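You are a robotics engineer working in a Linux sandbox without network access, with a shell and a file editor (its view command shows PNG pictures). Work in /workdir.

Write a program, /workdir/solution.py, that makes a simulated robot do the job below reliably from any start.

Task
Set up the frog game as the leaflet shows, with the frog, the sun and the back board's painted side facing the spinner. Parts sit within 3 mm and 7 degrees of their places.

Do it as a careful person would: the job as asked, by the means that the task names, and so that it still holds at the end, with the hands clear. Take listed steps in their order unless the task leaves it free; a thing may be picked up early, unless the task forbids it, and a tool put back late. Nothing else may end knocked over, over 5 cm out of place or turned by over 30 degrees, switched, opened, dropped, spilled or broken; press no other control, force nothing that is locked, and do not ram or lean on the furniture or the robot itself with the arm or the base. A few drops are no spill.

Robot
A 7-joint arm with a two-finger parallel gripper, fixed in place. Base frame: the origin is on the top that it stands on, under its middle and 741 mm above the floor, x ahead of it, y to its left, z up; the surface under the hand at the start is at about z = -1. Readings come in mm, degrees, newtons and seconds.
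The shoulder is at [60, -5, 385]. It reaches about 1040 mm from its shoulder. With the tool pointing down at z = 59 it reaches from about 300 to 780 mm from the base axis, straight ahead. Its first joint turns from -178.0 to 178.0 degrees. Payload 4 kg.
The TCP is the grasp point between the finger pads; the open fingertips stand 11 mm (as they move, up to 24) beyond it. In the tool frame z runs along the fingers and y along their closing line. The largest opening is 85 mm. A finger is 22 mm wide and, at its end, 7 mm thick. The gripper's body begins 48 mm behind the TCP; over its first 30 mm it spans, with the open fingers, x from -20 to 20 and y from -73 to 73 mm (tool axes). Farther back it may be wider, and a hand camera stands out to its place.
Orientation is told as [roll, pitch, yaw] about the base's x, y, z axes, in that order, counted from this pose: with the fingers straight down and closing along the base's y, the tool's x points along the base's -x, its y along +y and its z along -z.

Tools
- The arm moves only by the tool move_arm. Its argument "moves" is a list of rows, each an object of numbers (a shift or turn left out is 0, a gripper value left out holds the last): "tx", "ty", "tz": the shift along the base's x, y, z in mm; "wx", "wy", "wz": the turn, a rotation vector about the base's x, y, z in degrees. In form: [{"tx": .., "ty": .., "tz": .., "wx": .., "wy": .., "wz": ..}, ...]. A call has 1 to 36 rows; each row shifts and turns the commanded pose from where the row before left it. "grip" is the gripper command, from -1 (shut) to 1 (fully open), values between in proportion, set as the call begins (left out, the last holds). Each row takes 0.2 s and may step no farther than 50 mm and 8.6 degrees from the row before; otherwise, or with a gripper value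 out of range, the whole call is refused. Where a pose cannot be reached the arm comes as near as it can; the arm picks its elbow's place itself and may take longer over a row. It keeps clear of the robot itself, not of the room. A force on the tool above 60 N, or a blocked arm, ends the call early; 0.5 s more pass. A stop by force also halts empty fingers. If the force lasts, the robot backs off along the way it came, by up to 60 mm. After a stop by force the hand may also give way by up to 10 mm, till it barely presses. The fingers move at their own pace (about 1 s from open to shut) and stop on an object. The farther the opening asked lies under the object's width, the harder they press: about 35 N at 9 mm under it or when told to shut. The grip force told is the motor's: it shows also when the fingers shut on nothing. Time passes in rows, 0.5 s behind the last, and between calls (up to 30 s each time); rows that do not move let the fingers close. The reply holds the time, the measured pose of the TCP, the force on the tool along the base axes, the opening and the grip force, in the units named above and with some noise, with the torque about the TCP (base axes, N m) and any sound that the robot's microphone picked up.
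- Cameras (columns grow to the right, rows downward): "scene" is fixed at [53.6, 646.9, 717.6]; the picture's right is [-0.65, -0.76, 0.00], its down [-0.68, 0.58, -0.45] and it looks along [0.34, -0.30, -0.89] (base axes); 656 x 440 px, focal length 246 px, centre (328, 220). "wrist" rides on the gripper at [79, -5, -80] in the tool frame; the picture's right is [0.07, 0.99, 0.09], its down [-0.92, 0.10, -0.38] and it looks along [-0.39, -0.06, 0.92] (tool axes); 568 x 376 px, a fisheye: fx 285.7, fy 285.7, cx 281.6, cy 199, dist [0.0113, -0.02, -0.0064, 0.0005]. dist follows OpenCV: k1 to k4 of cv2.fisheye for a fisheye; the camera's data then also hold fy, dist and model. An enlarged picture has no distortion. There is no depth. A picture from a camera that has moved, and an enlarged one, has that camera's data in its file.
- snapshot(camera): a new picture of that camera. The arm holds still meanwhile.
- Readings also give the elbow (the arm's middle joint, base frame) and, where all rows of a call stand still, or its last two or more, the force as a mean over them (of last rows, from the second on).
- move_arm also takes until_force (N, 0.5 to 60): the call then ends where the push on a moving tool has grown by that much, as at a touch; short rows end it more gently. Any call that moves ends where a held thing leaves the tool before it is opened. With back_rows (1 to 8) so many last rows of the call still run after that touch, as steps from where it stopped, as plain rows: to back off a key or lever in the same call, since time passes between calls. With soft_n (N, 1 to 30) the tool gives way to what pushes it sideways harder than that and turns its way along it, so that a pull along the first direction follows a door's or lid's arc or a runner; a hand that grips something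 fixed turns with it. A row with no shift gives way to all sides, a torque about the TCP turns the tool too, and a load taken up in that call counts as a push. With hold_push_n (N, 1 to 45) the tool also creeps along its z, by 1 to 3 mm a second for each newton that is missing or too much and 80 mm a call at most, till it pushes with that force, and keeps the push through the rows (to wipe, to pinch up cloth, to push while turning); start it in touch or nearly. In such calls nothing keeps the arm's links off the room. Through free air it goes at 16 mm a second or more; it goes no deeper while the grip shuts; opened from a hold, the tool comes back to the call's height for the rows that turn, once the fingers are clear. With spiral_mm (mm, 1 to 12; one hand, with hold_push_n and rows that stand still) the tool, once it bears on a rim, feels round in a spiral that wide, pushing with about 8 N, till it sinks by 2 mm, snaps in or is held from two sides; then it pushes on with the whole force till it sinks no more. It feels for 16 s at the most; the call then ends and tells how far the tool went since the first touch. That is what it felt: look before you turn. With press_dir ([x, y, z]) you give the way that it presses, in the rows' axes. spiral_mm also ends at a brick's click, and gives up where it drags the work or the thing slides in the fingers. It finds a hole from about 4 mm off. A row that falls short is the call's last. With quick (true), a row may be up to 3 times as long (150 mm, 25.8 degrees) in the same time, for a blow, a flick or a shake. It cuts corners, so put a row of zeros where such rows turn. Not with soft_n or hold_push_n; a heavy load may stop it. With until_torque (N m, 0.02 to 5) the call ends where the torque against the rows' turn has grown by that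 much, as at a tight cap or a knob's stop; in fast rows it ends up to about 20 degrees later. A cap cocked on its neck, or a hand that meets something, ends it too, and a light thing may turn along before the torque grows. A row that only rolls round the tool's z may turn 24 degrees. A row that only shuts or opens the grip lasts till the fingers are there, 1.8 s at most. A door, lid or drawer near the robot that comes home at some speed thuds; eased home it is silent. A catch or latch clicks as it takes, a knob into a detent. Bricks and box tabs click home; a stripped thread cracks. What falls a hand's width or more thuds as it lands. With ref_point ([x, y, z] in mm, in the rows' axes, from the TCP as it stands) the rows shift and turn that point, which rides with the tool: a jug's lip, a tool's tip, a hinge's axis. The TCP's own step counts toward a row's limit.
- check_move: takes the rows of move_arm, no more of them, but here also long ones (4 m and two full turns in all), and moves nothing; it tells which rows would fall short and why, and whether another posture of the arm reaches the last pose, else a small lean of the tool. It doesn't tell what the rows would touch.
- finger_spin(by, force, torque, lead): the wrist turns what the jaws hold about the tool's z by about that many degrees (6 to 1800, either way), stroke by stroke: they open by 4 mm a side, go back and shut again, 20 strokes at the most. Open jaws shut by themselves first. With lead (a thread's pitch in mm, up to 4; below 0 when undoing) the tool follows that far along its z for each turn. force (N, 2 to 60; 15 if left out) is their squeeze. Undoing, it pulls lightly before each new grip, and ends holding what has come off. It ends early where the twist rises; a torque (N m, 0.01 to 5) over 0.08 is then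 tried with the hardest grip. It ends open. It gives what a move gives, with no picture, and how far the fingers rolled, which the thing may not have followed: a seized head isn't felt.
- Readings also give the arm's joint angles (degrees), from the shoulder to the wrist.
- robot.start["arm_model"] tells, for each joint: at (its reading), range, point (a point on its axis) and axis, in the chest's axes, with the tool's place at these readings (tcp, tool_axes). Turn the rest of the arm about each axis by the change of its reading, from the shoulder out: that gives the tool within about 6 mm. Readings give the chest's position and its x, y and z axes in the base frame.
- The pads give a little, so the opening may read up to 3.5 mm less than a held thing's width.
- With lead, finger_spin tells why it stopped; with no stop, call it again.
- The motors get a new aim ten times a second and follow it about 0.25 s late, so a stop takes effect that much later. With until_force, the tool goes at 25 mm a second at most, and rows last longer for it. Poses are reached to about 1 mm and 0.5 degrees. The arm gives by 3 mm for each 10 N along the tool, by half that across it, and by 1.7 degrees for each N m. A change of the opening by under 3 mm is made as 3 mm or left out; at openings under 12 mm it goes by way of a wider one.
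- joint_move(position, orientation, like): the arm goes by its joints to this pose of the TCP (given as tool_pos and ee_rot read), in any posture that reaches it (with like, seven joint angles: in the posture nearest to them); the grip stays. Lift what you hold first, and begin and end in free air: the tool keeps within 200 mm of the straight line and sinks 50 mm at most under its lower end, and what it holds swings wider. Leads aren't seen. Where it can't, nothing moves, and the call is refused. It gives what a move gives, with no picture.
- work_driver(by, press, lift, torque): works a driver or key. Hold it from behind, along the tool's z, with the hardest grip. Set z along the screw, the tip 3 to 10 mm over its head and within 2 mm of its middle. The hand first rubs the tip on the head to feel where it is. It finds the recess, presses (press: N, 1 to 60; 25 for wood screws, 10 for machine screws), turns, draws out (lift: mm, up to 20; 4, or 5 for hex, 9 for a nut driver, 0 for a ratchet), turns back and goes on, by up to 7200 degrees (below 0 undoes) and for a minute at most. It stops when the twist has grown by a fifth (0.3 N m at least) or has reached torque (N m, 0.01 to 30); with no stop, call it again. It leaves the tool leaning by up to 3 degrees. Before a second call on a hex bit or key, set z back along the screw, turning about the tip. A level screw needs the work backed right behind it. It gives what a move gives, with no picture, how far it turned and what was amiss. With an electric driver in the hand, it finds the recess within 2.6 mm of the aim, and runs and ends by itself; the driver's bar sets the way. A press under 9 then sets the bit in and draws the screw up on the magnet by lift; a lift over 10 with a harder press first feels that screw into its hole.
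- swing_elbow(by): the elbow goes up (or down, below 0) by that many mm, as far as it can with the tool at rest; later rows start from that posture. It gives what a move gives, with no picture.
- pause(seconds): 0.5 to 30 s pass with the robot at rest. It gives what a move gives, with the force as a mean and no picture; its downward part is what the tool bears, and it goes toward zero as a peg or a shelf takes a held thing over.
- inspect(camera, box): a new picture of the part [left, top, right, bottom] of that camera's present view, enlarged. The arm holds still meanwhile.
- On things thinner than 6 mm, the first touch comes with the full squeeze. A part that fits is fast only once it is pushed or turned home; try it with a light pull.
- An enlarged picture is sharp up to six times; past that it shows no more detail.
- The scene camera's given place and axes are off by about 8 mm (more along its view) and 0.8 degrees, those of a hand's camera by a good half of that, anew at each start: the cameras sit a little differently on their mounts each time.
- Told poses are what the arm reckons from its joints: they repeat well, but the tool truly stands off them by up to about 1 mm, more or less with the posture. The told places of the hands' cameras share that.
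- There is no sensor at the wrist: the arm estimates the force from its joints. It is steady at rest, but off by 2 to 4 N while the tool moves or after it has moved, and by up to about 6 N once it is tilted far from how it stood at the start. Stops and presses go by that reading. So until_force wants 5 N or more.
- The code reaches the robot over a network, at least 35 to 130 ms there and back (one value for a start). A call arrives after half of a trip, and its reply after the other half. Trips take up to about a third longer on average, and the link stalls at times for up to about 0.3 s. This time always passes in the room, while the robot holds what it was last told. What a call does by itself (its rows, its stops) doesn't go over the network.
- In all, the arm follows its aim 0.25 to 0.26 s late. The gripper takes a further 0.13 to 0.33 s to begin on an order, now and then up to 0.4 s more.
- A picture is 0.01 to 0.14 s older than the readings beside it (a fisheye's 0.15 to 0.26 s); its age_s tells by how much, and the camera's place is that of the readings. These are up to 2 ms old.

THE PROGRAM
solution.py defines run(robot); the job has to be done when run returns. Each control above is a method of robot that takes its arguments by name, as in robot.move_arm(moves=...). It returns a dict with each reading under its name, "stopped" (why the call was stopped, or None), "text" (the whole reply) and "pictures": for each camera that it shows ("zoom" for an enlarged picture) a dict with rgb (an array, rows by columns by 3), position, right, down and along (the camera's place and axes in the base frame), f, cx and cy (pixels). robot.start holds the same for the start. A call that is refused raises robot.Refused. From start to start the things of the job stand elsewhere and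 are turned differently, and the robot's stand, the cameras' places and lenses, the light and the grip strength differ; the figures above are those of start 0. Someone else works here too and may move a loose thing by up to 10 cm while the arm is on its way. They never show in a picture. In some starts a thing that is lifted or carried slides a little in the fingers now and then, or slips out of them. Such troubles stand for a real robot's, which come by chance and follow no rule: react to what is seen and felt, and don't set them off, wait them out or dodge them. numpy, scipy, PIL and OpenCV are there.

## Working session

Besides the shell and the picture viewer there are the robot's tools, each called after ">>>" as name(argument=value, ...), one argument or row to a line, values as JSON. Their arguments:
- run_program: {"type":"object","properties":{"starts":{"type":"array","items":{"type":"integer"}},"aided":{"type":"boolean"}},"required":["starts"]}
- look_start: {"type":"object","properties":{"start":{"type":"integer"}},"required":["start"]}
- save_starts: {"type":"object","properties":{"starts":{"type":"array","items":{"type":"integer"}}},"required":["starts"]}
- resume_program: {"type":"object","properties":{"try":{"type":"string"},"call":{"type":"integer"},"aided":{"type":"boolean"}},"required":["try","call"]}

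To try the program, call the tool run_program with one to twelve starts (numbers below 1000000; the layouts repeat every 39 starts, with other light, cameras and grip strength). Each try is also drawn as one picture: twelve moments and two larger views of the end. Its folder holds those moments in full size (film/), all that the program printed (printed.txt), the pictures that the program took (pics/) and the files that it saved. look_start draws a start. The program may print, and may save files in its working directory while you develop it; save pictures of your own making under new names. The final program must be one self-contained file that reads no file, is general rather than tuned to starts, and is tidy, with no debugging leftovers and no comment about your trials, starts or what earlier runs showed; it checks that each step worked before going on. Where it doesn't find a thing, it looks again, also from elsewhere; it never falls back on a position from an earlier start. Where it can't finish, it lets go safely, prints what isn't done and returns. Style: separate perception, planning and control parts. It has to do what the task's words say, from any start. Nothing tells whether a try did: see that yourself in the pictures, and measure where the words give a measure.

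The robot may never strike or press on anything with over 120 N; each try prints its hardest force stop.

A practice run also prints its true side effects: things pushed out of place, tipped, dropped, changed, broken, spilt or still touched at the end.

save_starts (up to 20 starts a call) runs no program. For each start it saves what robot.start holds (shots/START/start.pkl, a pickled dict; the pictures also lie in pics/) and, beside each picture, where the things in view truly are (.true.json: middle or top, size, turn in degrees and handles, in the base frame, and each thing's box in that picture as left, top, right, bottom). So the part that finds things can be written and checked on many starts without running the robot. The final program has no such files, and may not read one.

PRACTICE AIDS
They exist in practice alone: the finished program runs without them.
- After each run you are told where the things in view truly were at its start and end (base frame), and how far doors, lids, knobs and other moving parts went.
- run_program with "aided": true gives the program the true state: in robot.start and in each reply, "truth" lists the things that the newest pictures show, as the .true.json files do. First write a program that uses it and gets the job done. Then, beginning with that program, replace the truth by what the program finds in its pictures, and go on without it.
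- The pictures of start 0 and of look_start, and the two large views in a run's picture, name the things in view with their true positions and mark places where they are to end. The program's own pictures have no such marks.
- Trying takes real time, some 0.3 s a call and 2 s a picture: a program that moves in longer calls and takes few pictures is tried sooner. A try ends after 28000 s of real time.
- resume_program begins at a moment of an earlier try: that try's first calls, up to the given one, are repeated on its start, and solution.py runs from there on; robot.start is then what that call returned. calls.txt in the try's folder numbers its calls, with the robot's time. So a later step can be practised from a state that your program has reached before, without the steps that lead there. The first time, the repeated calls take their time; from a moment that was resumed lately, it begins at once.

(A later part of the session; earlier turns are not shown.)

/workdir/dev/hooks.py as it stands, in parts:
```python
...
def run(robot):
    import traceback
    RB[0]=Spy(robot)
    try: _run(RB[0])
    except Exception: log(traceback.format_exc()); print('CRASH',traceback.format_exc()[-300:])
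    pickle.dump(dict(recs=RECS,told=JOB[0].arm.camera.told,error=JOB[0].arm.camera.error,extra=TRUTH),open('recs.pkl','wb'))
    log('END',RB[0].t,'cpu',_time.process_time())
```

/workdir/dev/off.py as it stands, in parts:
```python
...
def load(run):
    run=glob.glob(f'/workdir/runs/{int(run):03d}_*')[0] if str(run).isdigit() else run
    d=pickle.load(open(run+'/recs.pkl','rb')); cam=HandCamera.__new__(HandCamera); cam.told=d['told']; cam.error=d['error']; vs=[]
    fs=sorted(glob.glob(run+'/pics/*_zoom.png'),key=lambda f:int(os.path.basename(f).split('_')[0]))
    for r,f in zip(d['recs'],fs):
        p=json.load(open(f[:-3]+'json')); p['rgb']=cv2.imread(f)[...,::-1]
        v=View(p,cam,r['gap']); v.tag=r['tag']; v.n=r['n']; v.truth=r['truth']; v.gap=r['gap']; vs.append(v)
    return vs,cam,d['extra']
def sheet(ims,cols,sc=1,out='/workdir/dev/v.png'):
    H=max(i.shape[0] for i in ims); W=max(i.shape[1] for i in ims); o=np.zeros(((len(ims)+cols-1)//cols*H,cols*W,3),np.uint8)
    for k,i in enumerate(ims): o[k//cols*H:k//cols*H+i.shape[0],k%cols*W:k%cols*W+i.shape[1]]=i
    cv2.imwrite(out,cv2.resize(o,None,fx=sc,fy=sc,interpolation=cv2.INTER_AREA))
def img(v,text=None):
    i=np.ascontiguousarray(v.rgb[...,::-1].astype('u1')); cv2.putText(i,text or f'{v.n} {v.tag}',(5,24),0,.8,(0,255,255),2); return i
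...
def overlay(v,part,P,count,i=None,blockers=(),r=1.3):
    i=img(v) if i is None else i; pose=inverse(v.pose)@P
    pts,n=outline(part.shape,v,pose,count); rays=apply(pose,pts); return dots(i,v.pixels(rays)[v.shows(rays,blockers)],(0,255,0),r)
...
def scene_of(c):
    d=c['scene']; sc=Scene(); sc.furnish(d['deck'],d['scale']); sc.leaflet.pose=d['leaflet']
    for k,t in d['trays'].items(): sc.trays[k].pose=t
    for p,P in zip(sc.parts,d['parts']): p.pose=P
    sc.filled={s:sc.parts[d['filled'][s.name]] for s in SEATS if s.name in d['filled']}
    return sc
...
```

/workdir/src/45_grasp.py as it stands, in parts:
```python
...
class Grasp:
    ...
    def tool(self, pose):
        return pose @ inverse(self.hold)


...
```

```bash
cd /workdir/dev && cat > pic.py <<'EOF'
# pictures by call number, with in-hand overlay if there is one: RUN:n:n
from off import *
ims=[]
for a in sys.argv[1:]:
    run,*ns=a.split(':'); vs,cam,ex=load('/workdir/runs/'+run); V={v.n:v for v in vs}
    for n in map(int,ns):
        n=max(k for k in V if k<=n); v=V[n]; i=img(v,f'{run[4:]} {n} {v.tag}')
        for c in ex['calls']:
            if c['kind']=='held' and c['views'][0]==n: p=scene_of(c).parts[c['part']]; overlay(v,p,v.tool@c['pose'],len(p.shape.pieces),i,r=1.1)
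        ims.append(i)
sheet(ims,min(4,len(ims)),.65)
EOF
python3 pic.py 016_start29:9:20 016_start39:156 016_start130:224 014_start8:89:209 016_start91:192:196
```

```text
(no output)
```

View /workdir/dev/v.png

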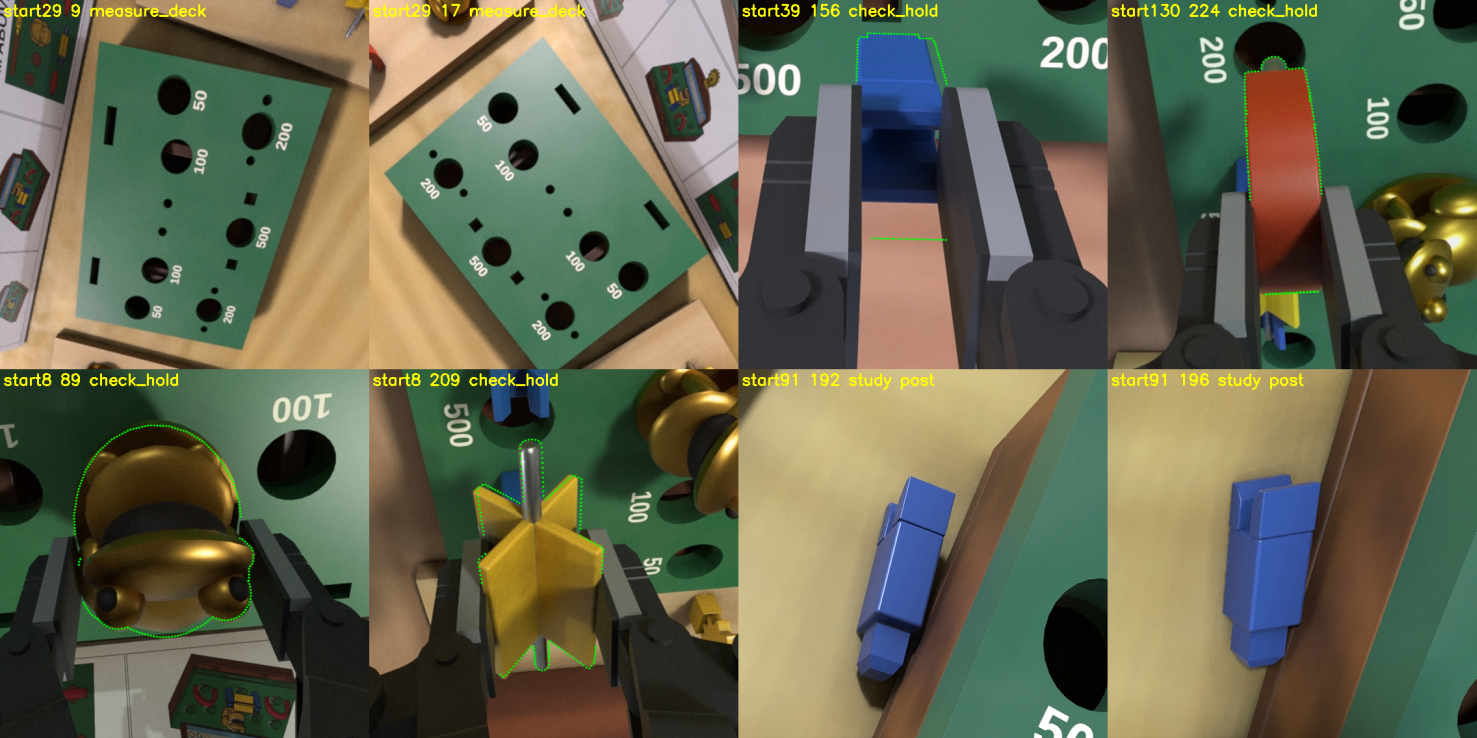

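```bash
cd /workdir && wc -l src/* && cat src/00_head* src/10_models* src/15_kinds*
```

```text
  116 src/00_head.py
  290 src/10_models.py
   88 src/15_kinds.py
  259 src/20_camera.py
  344 src/30_parts.py
  148 src/40_motion.py
  149 src/45_grasp.py
   83 src/50_scene.py
  141 src/60_arm.py
  187 src/65_scout.py
  238 src/70_job.py
 2043 total
"""Sets up the frog game in the leaflet's order: frog, posts, spinner, bridges, back board, sun.

Parts of this file: geometry, models, perception, planning, control, and the job itself.
Poses are 4 x 4 matrices, in mm; angles are in degrees.
"""
import collections
import contextlib
import functools
import heapq
import itertools
from dataclasses import dataclass, replace

import cv2
import numpy as np
from scipy.ndimage import gaussian_filter1d
from scipy.spatial import ConvexHull
from scipy.spatial.transform import Rotation


class StepFailed(Exception):
    """A step did not give the result that it should."""


class PartLost(StepFailed):
    """A part cannot be found or taken, so trying again is of no use."""


# ======================================================================================
# Geometry
# ======================================================================================

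def shift(x=0.0, y=0.0, z=0.0):
    pose = np.eye(4)
    pose[:3, 3] = x, y, z
    return pose


def turn(x=0.0, y=0.0, z=0.0):
    """The turn by a rotation vector."""
    pose = np.eye(4)
    pose[:3, :3] = cv2.Rodrigues(np.radians([float(x), float(y), float(z)]))[0]
    return pose


def nudge(six):
    """The pose made of a shift (three numbers) and a rotation vector (three more)."""
    pose = turn(*six[3:6])
    pose[:3, 3] = six[:3]
    return pose


def rotvec(pose):
    return Rotation.from_matrix(pose[:3, :3]).as_rotvec(degrees=True)


def inverse(pose):
    back = np.eye(4)
    back[:3, :3] = pose[:3, :3].T
    back[:3, 3] = -pose[:3, :3].T @ pose[:3, 3]
    return back


def apply(pose, points):
    return np.asarray(points, float) @ pose[:3, :3].T + pose[:3, 3]


def unit(vectors):
    vectors = np.asarray(vectors, float)
    return vectors / np.maximum(np.linalg.norm(vectors, axis=-1, keepdims=True), 1e-12)


def moved(pose, six):
    """The pose shifted along, and turned on the spot about, the axes that it is given in."""
    result = turn(*six[3:6]) @ pose
    result[:3, 3] = pose[:3, 3] + six[:3]
    return result


def raised(pose, height):
    return shift(z=height) @ pose


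def difference(first, second):
    """Distance and angle between two poses."""
    between = inverse(first) @ second
    return np.linalg.norm(between[:3, 3]), np.linalg.norm(rotvec(between))


def wrap(angle):
    return (angle + 180.0) % 360.0 - 180.0


def heading(vector):
    return np.degrees(np.arctan2(vector[1], vector[0]))


def angle_between(first, second):
    return np.degrees(np.arccos(np.clip(unit(first) @ unit(second), -1.0, 1.0)))


def swing(start, end):
    """The shortest turn that takes one direction into another."""
    axis = np.cross(start, end)
    if np.linalg.norm(axis) < 1e-9:
        axis = np.cross(start, [0.0, 1.0, 0.0] if abs(start[1]) < 0.9 else [1.0, 0.0, 0.0])
    return turn(*unit(axis) * angle_between(start, end))


def first_of(option):
    return option[0]


UP = np.array([0.0, 0.0, 1.0])
FINGERS_DOWN = turn(y=180)


# ======================================================================================
# Models: the game's pieces at their nominal size, and the hand
# ======================================================================================
# A part's origin is where it bears on its seat; z is up and its front looks along -y.

def box(xs, ys, zs, bevel=0.0):
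    """Corners of a box between the given pairs of limits."""
    limits = np.sort(np.array([xs, ys, zs], float), axis=1)
    corners = []
    for axis in range(3 if bevel else 1):
        inset = limits + [bevel, -bevel]
        inset[axis] = limits[axis]
        corners += itertools.product(*inset)
    return np.array(corners)


def both(half):
    return -half, half


def prism(outline, thickness):
    """An outline of (x, z) pairs, drawn out along y."""
    return np.array([(x, y, z) for x, z in outline for y in both(thickness / 2)], float)


def ring(count):
    angles = np.arange(count) * 2 * np.pi / count
    return np.c_[np.cos(angles), np.sin(angles)]


def column(section, levels, x=0.0):
    """A section of (x, y) pairs, stacked at levels of (height, x factor, y factor)."""
    return np.array([(x + a * u, b * v, z) for z, a, b in levels for u, v in section], float)


def ellipsoid(centre, radii, pitch=0.0):
    levels = [(np.sin(a), np.cos(a), np.cos(a)) for a in np.radians(np.arange(-81, 82, 18))]
    return apply(shift(*centre) @ turn(x=pitch), column(ring(20), levels) * radii)


SQUARE = [(1, 1), (-1, 1), (-1, -1), (1, -1)]
PEG = 13.0


def peg(section, half_x, half_y, x=0.0):
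    return column(section, [(0, half_x, half_y), (3 - PEG, half_x, half_y),
                            (-PEG, half_x - 1.7, half_y - 1.7)], x)


class Shape:
    """A union of convex pieces. The first ones wear the thing's paint; the trim does not."""

    def __init__(self, painted, trim=(), pegs=(), scale=1.0):
        self.pieces = [np.asarray(p, float) * scale for p in (*painted, *trim, *pegs)]
        self.scale = scale
        self.painted = len(painted)
        self.unsunk = len(painted) + len(trim)
        self.corners = np.vstack(self.pieces)
        self.starts = np.cumsum([0] + [len(p) for p in self.pieces])
        self.bounds = np.array([(p.min(axis=0), p.max(axis=0)) for p in self.pieces])
        body = self.bounds[:self.painted]
        self.middle = (body.min(axis=(0, 1)) + body.max(axis=(0, 1))) / 2
        self.radius = np.linalg.norm(self.corners - self.middle, axis=1).max()

    def planes(self):
        return [np.unique(ConvexHull(p).equations.round(4), axis=0) for p in self.pieces]

    def skin(self):
        """Points a few mm apart all over the surface."""
        points = []
        for piece in self.pieces:
            spacing = 2.5 if np.ptp(piece, axis=0).min() < 32 else 7.0
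            cloud = []
            for a, b, c in piece[ConvexHull(piece).simplices]:
                count = int(max(np.linalg.norm([b - a, c - a, c - b], axis=1)) / spacing) + 1
                i, j = np.triu_indices(count + 1)
                cloud.append(a + np.outer(i, b - a) / count + np.outer(j - i, c - a) / count)
            cloud = np.vstack(cloud)
            points.append(cloud[np.unique(np.round(cloud / spacing), axis=0, return_index=True)[1]])
        return np.vstack(points)

    def rests(self):
        """The poses in which the shape lies firmly on a level top at the origin."""
        centre = np.average(self.bounds.mean(axis=1), axis=0,
                            weights=[ConvexHull(piece).volume for piece in self.pieces])
        downs = []
        facets = ConvexHull(self.corners - centre).equations
        for down in facets[np.argsort(-facets[:, 3]), :3]:
            tipped = unit(apply(swing(UP, down), np.c_[ring(72) * 0.3, np.ones(72)]))
            heights = ((self.corners - centre) @ np.vstack([down, tipped]).T).max(axis=0)
            if heights.argmin() == 0 and all(angle_between(down, other) > 20 for other in downs):
                downs.append(down)
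        poses = [swing(down, -UP) @ shift(*-self.middle) for down in downs]
        return [raised(pose, -apply(pose, self.corners)[:, 2].min()) for pose in poses]

    def distance(self, other, pose, enough):
        """About how far another shape at a pose is from this one (below 0: inside), up to enough."""
        corners = apply(pose, other.corners)
        apart = np.maximum(self.bounds[:, 0] - corners.max(axis=0),
                           corners.min(axis=0) - self.bounds[:, 1]).max(axis=1)
        near = np.flatnonzero(apart < enough)
        points = apply(pose, other.skin) if len(near) else None
        for index in near:
            (low, high), planes = self.bounds[index], self.planes[index]
            close = points[np.all((points > low - enough) & (points < high + enough), axis=1)]
            if len(close):
                enough = min(enough, (close @ planes[:, :3].T + planes[:, 3]).max(axis=1).min())
        return enough

    def hides(self, eye, points, margin):
        """Which points are out of the eye's sight behind the shape, grown by a margin."""
        hidden = np.zeros(len(points), bool)
        for planes in self.planes[:self.unsunk]:
            start = planes[:, :3] @ eye + planes[:, 3] - margin
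            slope = (points - eye) @ planes[:, :3].T
            cross = -start / np.where(np.abs(slope) < 1e-9, 1e-9, slope)
            enter = np.where(slope < 0, cross, 0.0).max(axis=1)
            leave = np.where(slope < 0, 1.0, cross).min(axis=1)
            hidden |= (enter > 0) & (enter < np.minimum(leave, 1.0))
        return hidden


@dataclass(eq=False)
class Thing:
    """A shape at its place in the base frame. A bulky one is a large, plain block."""
    shape: Shape
    pose: np.ndarray = None
    bulky: bool = False

    @property
    def middle(self):
        return apply(self.pose, self.shape.middle)

    @property
    def corners(self):
        return apply(self.pose, self.shape.corners)

    def hides(self, eye, points, margin=0.0):
        """Which points are out of the eye's sight behind this thing; what stands on it is not."""
        hidden = np.zeros(len(points), bool)
        beside = np.cross(unit(points - eye), self.middle - eye)
        near = np.linalg.norm(beside, axis=1) < self.shape.radius + margin
        if near.any():
            local = inverse(self.pose)
            hidden[near] = self.shape.hides(apply(local, eye), apply(local, points[near]),
                                            -1.5 if self.bulky else margin)
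        return hidden


def frog_shape(scale):
    painted = [column(ring(28), [(0, 26, 32.5), (4.5, 26, 32.5)]),
               ellipsoid((0, 6.7, 20.3), (18.2, 24.9, 13.2), -27),
               ellipsoid((0, -16.2, 22), (19.1, 17, 3.2), 10),
               ellipsoid((0, -11, 38.2), (19, 17.8, 3.5), -32)]
    for side in both(1):
        painted += [ellipsoid((side * 18.6, 11.2, 13.3), (6.8, 14.8, 9.1), -16),
                    ellipsoid((side * 10.9, -8.3, 43.7), (5.7, 5.7, 5.7)),
                    ellipsoid((side * 14, -16, 13), (3.6, 3.6, 10))]
    mouth = ellipsoid((0, -10, 30), (15, 13, 7))
    return Shape(painted, [mouth], [peg(ring(12), 4, 4, x) for x in both(14)], scale)


def post_shape(scale):
    painted = [box(both(7), both(8), (0, 26), 0.5)]
    for side in both(1):
        painted.append(np.vstack([box(both(7), (side * 2.9, side * 8), (25, 34.4), 0.5),
                                  box(both(7), (side * 5.3, side * 8), (34, 38.1), 0.5)]))
    return Shape(painted, [], [peg(SQUARE, 5, 5)], scale)


def spinner_shape(scale):
    blades = [apply(turn(x=a), box(both(23.5), both(18), both(1.5), 0.4)) for a in both(45)]
    axle = apply(turn(y=90), column(ring(12), [(z, 2.3, 2.3) for z in both(43.8)]))
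    return Shape(blades, [axle], [], scale)


def bridge_shape(scale):
    def section(inner):
        return box((inner, 28.5), both(8), both(0.5), 0.5) * [1, 1, 0]

    inners = [19.6, 20, 21.3, 23.1, 23.7, 23.1, 21.3, 20, 19.6]
    arch = [apply(shift(z=11.8) @ turn(y=-22.5 * i), section(r)) for i, r in enumerate(inners)]
    joints = [section(19.6), *arch, section(19.6) * [-1, 1, 1]]
    painted = [np.unique(np.vstack(pair), axis=0) for pair in zip(joints, joints[1:])]
    return Shape(painted, [], [peg(ring(12), 3.6, 3.6, x) for x in both(24)], scale)


def tenon():
    return peg(SQUARE, 7.8, 2.7) * [1, 1, -1]


def back_board_shape(scale):
    half = np.array([(110, 0), (110, 50), (76, 66), (30, 75.4)], float)
    inset = half - [(1, -1), (1, 0.6), (0.3, 1), (0.1, 1)]
    panel = np.vstack([prism(np.vstack([h, h * [-1, 1]]), t) for h, t in ((half, 11.7), (inset, 13.7))])
    return Shape([panel], [tenon() + [0, 0, 75.3]], [peg(SQUARE, 15, 4, x) for x in both(70)], scale)


def sun_shape(scale):
    centre = shift(z=39.5)
    ray = prism([(-5, 19), (5, 19), (0.4, 25.8), (-0.4, 25.8), (0, 0)], 8)
    painted = [box(both(14), both(7), (0, 15.8), 0.5), apply(centre, prism(ring(24) * 20, 8))]
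    painted += [apply(centre @ turn(y=30 * i), ray) for i in range(12)]
    return Shape(painted, [], [], scale)


DECK_HALF = (130.0, 100.0)
DECK_HEIGHT = 55.0
TRAY_HEIGHT = 16.0
# The deck's holes, each mirrored in x: (x, y, radius) and (x, y, half length, half width).
ROUND_HOLES = [(103, 30, 15), (56, 18, 15), (89, -50, 15), (0, -60, 15),
               (14, 18, 4.7), (65, -50, 4.3), (113, -50, 4.3)]
SQUARE_HOLES = [(70, 83, 15.7, 4.7), (33, -60, 5.7, 5.7)]


def deck_shape(scale):
    """The deck's origin is the middle of its top."""
    return Shape([box(both(DECK_HALF[0]), both(DECK_HALF[1]), (-DECK_HEIGHT, 0))], scale=scale)


def deck_rims():
    """Points on the rims of the deck's holes, and the way from each into its hole."""
    points, inward = [], []
    for x, y, radius in ROUND_HOLES:
        spokes = ring(24 if radius > 10 else 12)
        for mirrored in {x, -x}:
            points.append(spokes * radius + [mirrored, y])
            inward.append(-spokes)
    for (x, y, *half), side, spoke in itertools.product(SQUARE_HOLES, both(1), ring(4)):
        along = np.outer(np.linspace(-0.6, 0.6, 4), spoke[::-1])
        points.append((spoke + along) * half + [side * x, y])
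        inward.append(np.tile(-spoke, (4, 1)))
    return tuple(np.pad(np.vstack(rows), ((0, 0), (0, 1))) for rows in (points, inward))


def rectangle(half_x, half_y):
    return np.pad(np.multiply(SQUARE, [half_x, half_y]), ((0, 0), (0, 1)))


TRAY_TOP = rectangle(90, 125) + [0, 0, TRAY_HEIGHT]
LEAFLET_FACE = apply(turn(x=60), rectangle(210, 152.5) + [0, 152.5, 0])


def tray_shape(scale, holder):
    """A tray's origin is on the table; one of them bears a holder for the sun."""
    return Shape([np.vstack([TRAY_TOP, TRAY_TOP * [1, 1, 0]])],
                 [tenon() + [-25, 80, TRAY_HEIGHT]] * holder, scale=scale)


def leaflet_shape():
    """The room that the leaflet and its prop take up, from the middle of its lower edge."""
    room = np.vstack([LEAFLET_FACE, LEAFLET_FACE * [1, 1.3, 0]])
    return Shape([(room[:, None] + box(both(8), both(8), both(8))).reshape(-1, 3)])


TABLE = Shape([box(both(1500), both(1500), (-200, 0))])
# Where the leaflet may stand, in the deck's frame, as long as it has not been seen.
UNSEEN = Shape([np.vstack([box((-300, 350), (90, 400), (-55, -54)), box((-300, 350), (225, 400), (200, 220))])])
STAND = Shape([box((-100, 142), (-120, 250), (0, 104)), column(ring(12), [(0, 60, 60), (450, 60, 60)], 60)])


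def fingertip(gap):
    """How far the fingertips stand beyond the TCP: the fingers swing on parallel links."""
    return np.sqrt(57.5 ** 2 - (gap / 2 - 5.7) ** 2) - 33.0


@functools.lru_cache(maxsize=None)
def hand_shape(gap):
    """The hand in the tool frame, at an opening in whole mm."""
    tip, inner = fingertip(gap), gap / 2
    finger = [np.vstack([box(both(11), (inner, inner + 7.5), (tip - 37.5, tip - 4)),
                         box(both(7.5), (inner, inner + 7.5), (tip - 1, tip))]),
              box(both(7.5), (inner + 2, inner + 13.5), (tip - 42, tip - 6)),
              np.vstack([box(both(14), (inner + 2, inner + 14), (tip - 50, tip - 38)),
                         box(both(14), (inner + 21, inner + 32), (tip - 57, tip - 47)),
                         box(both(14), (25, 61 + gap / 9), (-90, -60 - gap / 4))]),
              np.vstack([box(both(19.5), (inner + 2, inner + 13), (tip - 50, tip - 39)),
                         box(both(19.5), (7, 20), (-84, -72))])]
    body = [np.vstack([box(both(18), both(22), (-70, -62)),
                       column(ring(12), [(-86, 39, 44), (-135, 40, 44)])]),
            column(ring(12), [(-130, 47, 47), (-350, 52, 52)]),
            box((-72, -35), both(22), (-138, -88)),
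            np.vstack([box((60, 108), both(24), (-118, -70)), box((35, 40), both(8), (-135, -120))]),
            box((40, 94), both(46), (-180, -143))]
    return Shape(finger + [piece * [1, -1, 1] for piece in finger] + body)


@dataclass(frozen=True)
class Grip:
    """A place to pinch a part: the point midway between the pads, their line and their gap.

    depths tell how far past the point the fingertips may go, the best first. Flat pads set a
    part square unless it is rounded.
    """
    point: tuple
    axis: tuple
    width: float
    depths: tuple
    cost: float = 0.0
    rounded: bool = False


@dataclass(eq=False)
class Kind:
    """A kind of part. symmetries are the turns that leave it the same.

    On a part whose outline is the same from both sides, marks holds (x, y, z) points that are
    painted on the front, and as many plain ones. push is the force that seats it, in N.
    """
    name: str
    make: callable
    paint: str
    symmetries: list
    grips: list
    marks: tuple = None
    push: float = 14.0


ALONG, ACROSS = (1, 0, 0), (0, 1, 0)
ONE_WAY, TWO_WAYS = [turn()], [turn(), turn(z=180)]

FROG = Kind("frog", frog_shape, "gold", ONE_WAY,
            [Grip((0, 9, 13.3), ALONG, 51, (7, 4), rounded=True),
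             Grip((0, -16, 30), ALONG, 38, (11, 6), 1.5, rounded=True)])
POST = Kind("post", post_shape, "blue", TWO_WAYS,
            [Grip((0, 0, 25), ALONG, 14, (6, 3, 0)), Grip((0, 0, 25), ACROSS, 16, (6, 3, 0))])
SPINNER = Kind("spinner", spinner_shape, "gold",
               [end @ turn(x=roll) for end in TWO_WAYS for roll in range(0, 360, 90)],
               [Grip((x, 0, 0), ACROSS, 27.4, (12, 8, 0), abs(x) / 10) for x in (0, -8, 8)]
               + [Grip((0, 0, 9.5), ALONG, 47, (5, 3), 0.5)], push=8.0)
BRIDGE = Kind("bridge", bridge_shape, "red", TWO_WAYS,
              [Grip((0, 0, 37), ACROSS, 16, (9, 5)), Grip((0, 0, 8), ALONG, 57, (5, 2.5, 0), 1.0)]
              + [Grip((x, 0, 29), ACROSS, 16, (8, 4), 1.5) for x in both(18)])
BACK_BOARD = Kind("back board", back_board_shape, "brown", ONE_WAY,
                  [Grip((x, 0, 60), ACROSS, 14, (12, 6), abs(x) / 15) for x in (0, -30, 30)],
                  tuple([(x, -7, z) for x in range(-60, 61, 15)] for z in (41, 57)))
SUN = Kind("sun", sun_shape, "gold", ONE_WAY,
           [Grip((0, 0, 48), ACROSS, 8.3, (8, 2))]
           + [Grip((0, 0, 39.5), tuple(turn(y=a)[:3, 0]), 50, (9, 4, 0, -2), 2.0) for a in both(15)],
           tuple([(x, -4, z) for x in both(half) for z in (30.5, 32, 33.5)] for half in (1.5, 11)))


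@dataclass(eq=False)
class Seat:
    """A place on the deck as the leaflet shows it: the part's origin in the deck's frame."""
    name: str
    kind: Kind
    place: tuple


SEATS = [Seat("frog", FROG, (0, 18, 0)),
         Seat("left post", POST, (-33, -60, 0)),
         Seat("right post", POST, (33, -60, 0)),
         Seat("spinner", SPINNER, (0, -60, 28.6)),
         Seat("left bridge", BRIDGE, (-89, -50, 0)),
         Seat("right bridge", BRIDGE, (89, -50, 0)),
         Seat("back board", BACK_BOARD, (0, 83, 0)),
         Seat("sun", SUN, (0, 83, 75.3))]


@dataclass(eq=False)
class Part(Thing):
    """One of the game's parts; its pose is None while its place is unknown."""
    kind: Kind = None
    last_seen: np.ndarray = None

    @property
    def surroundings(self):
        """Points that a close picture of the part should take in."""
        return self.corners + box(both(12), both(12), both(12))[:, None]

    def lose(self):
        self.last_seen, self.pose = self.middle, None
```

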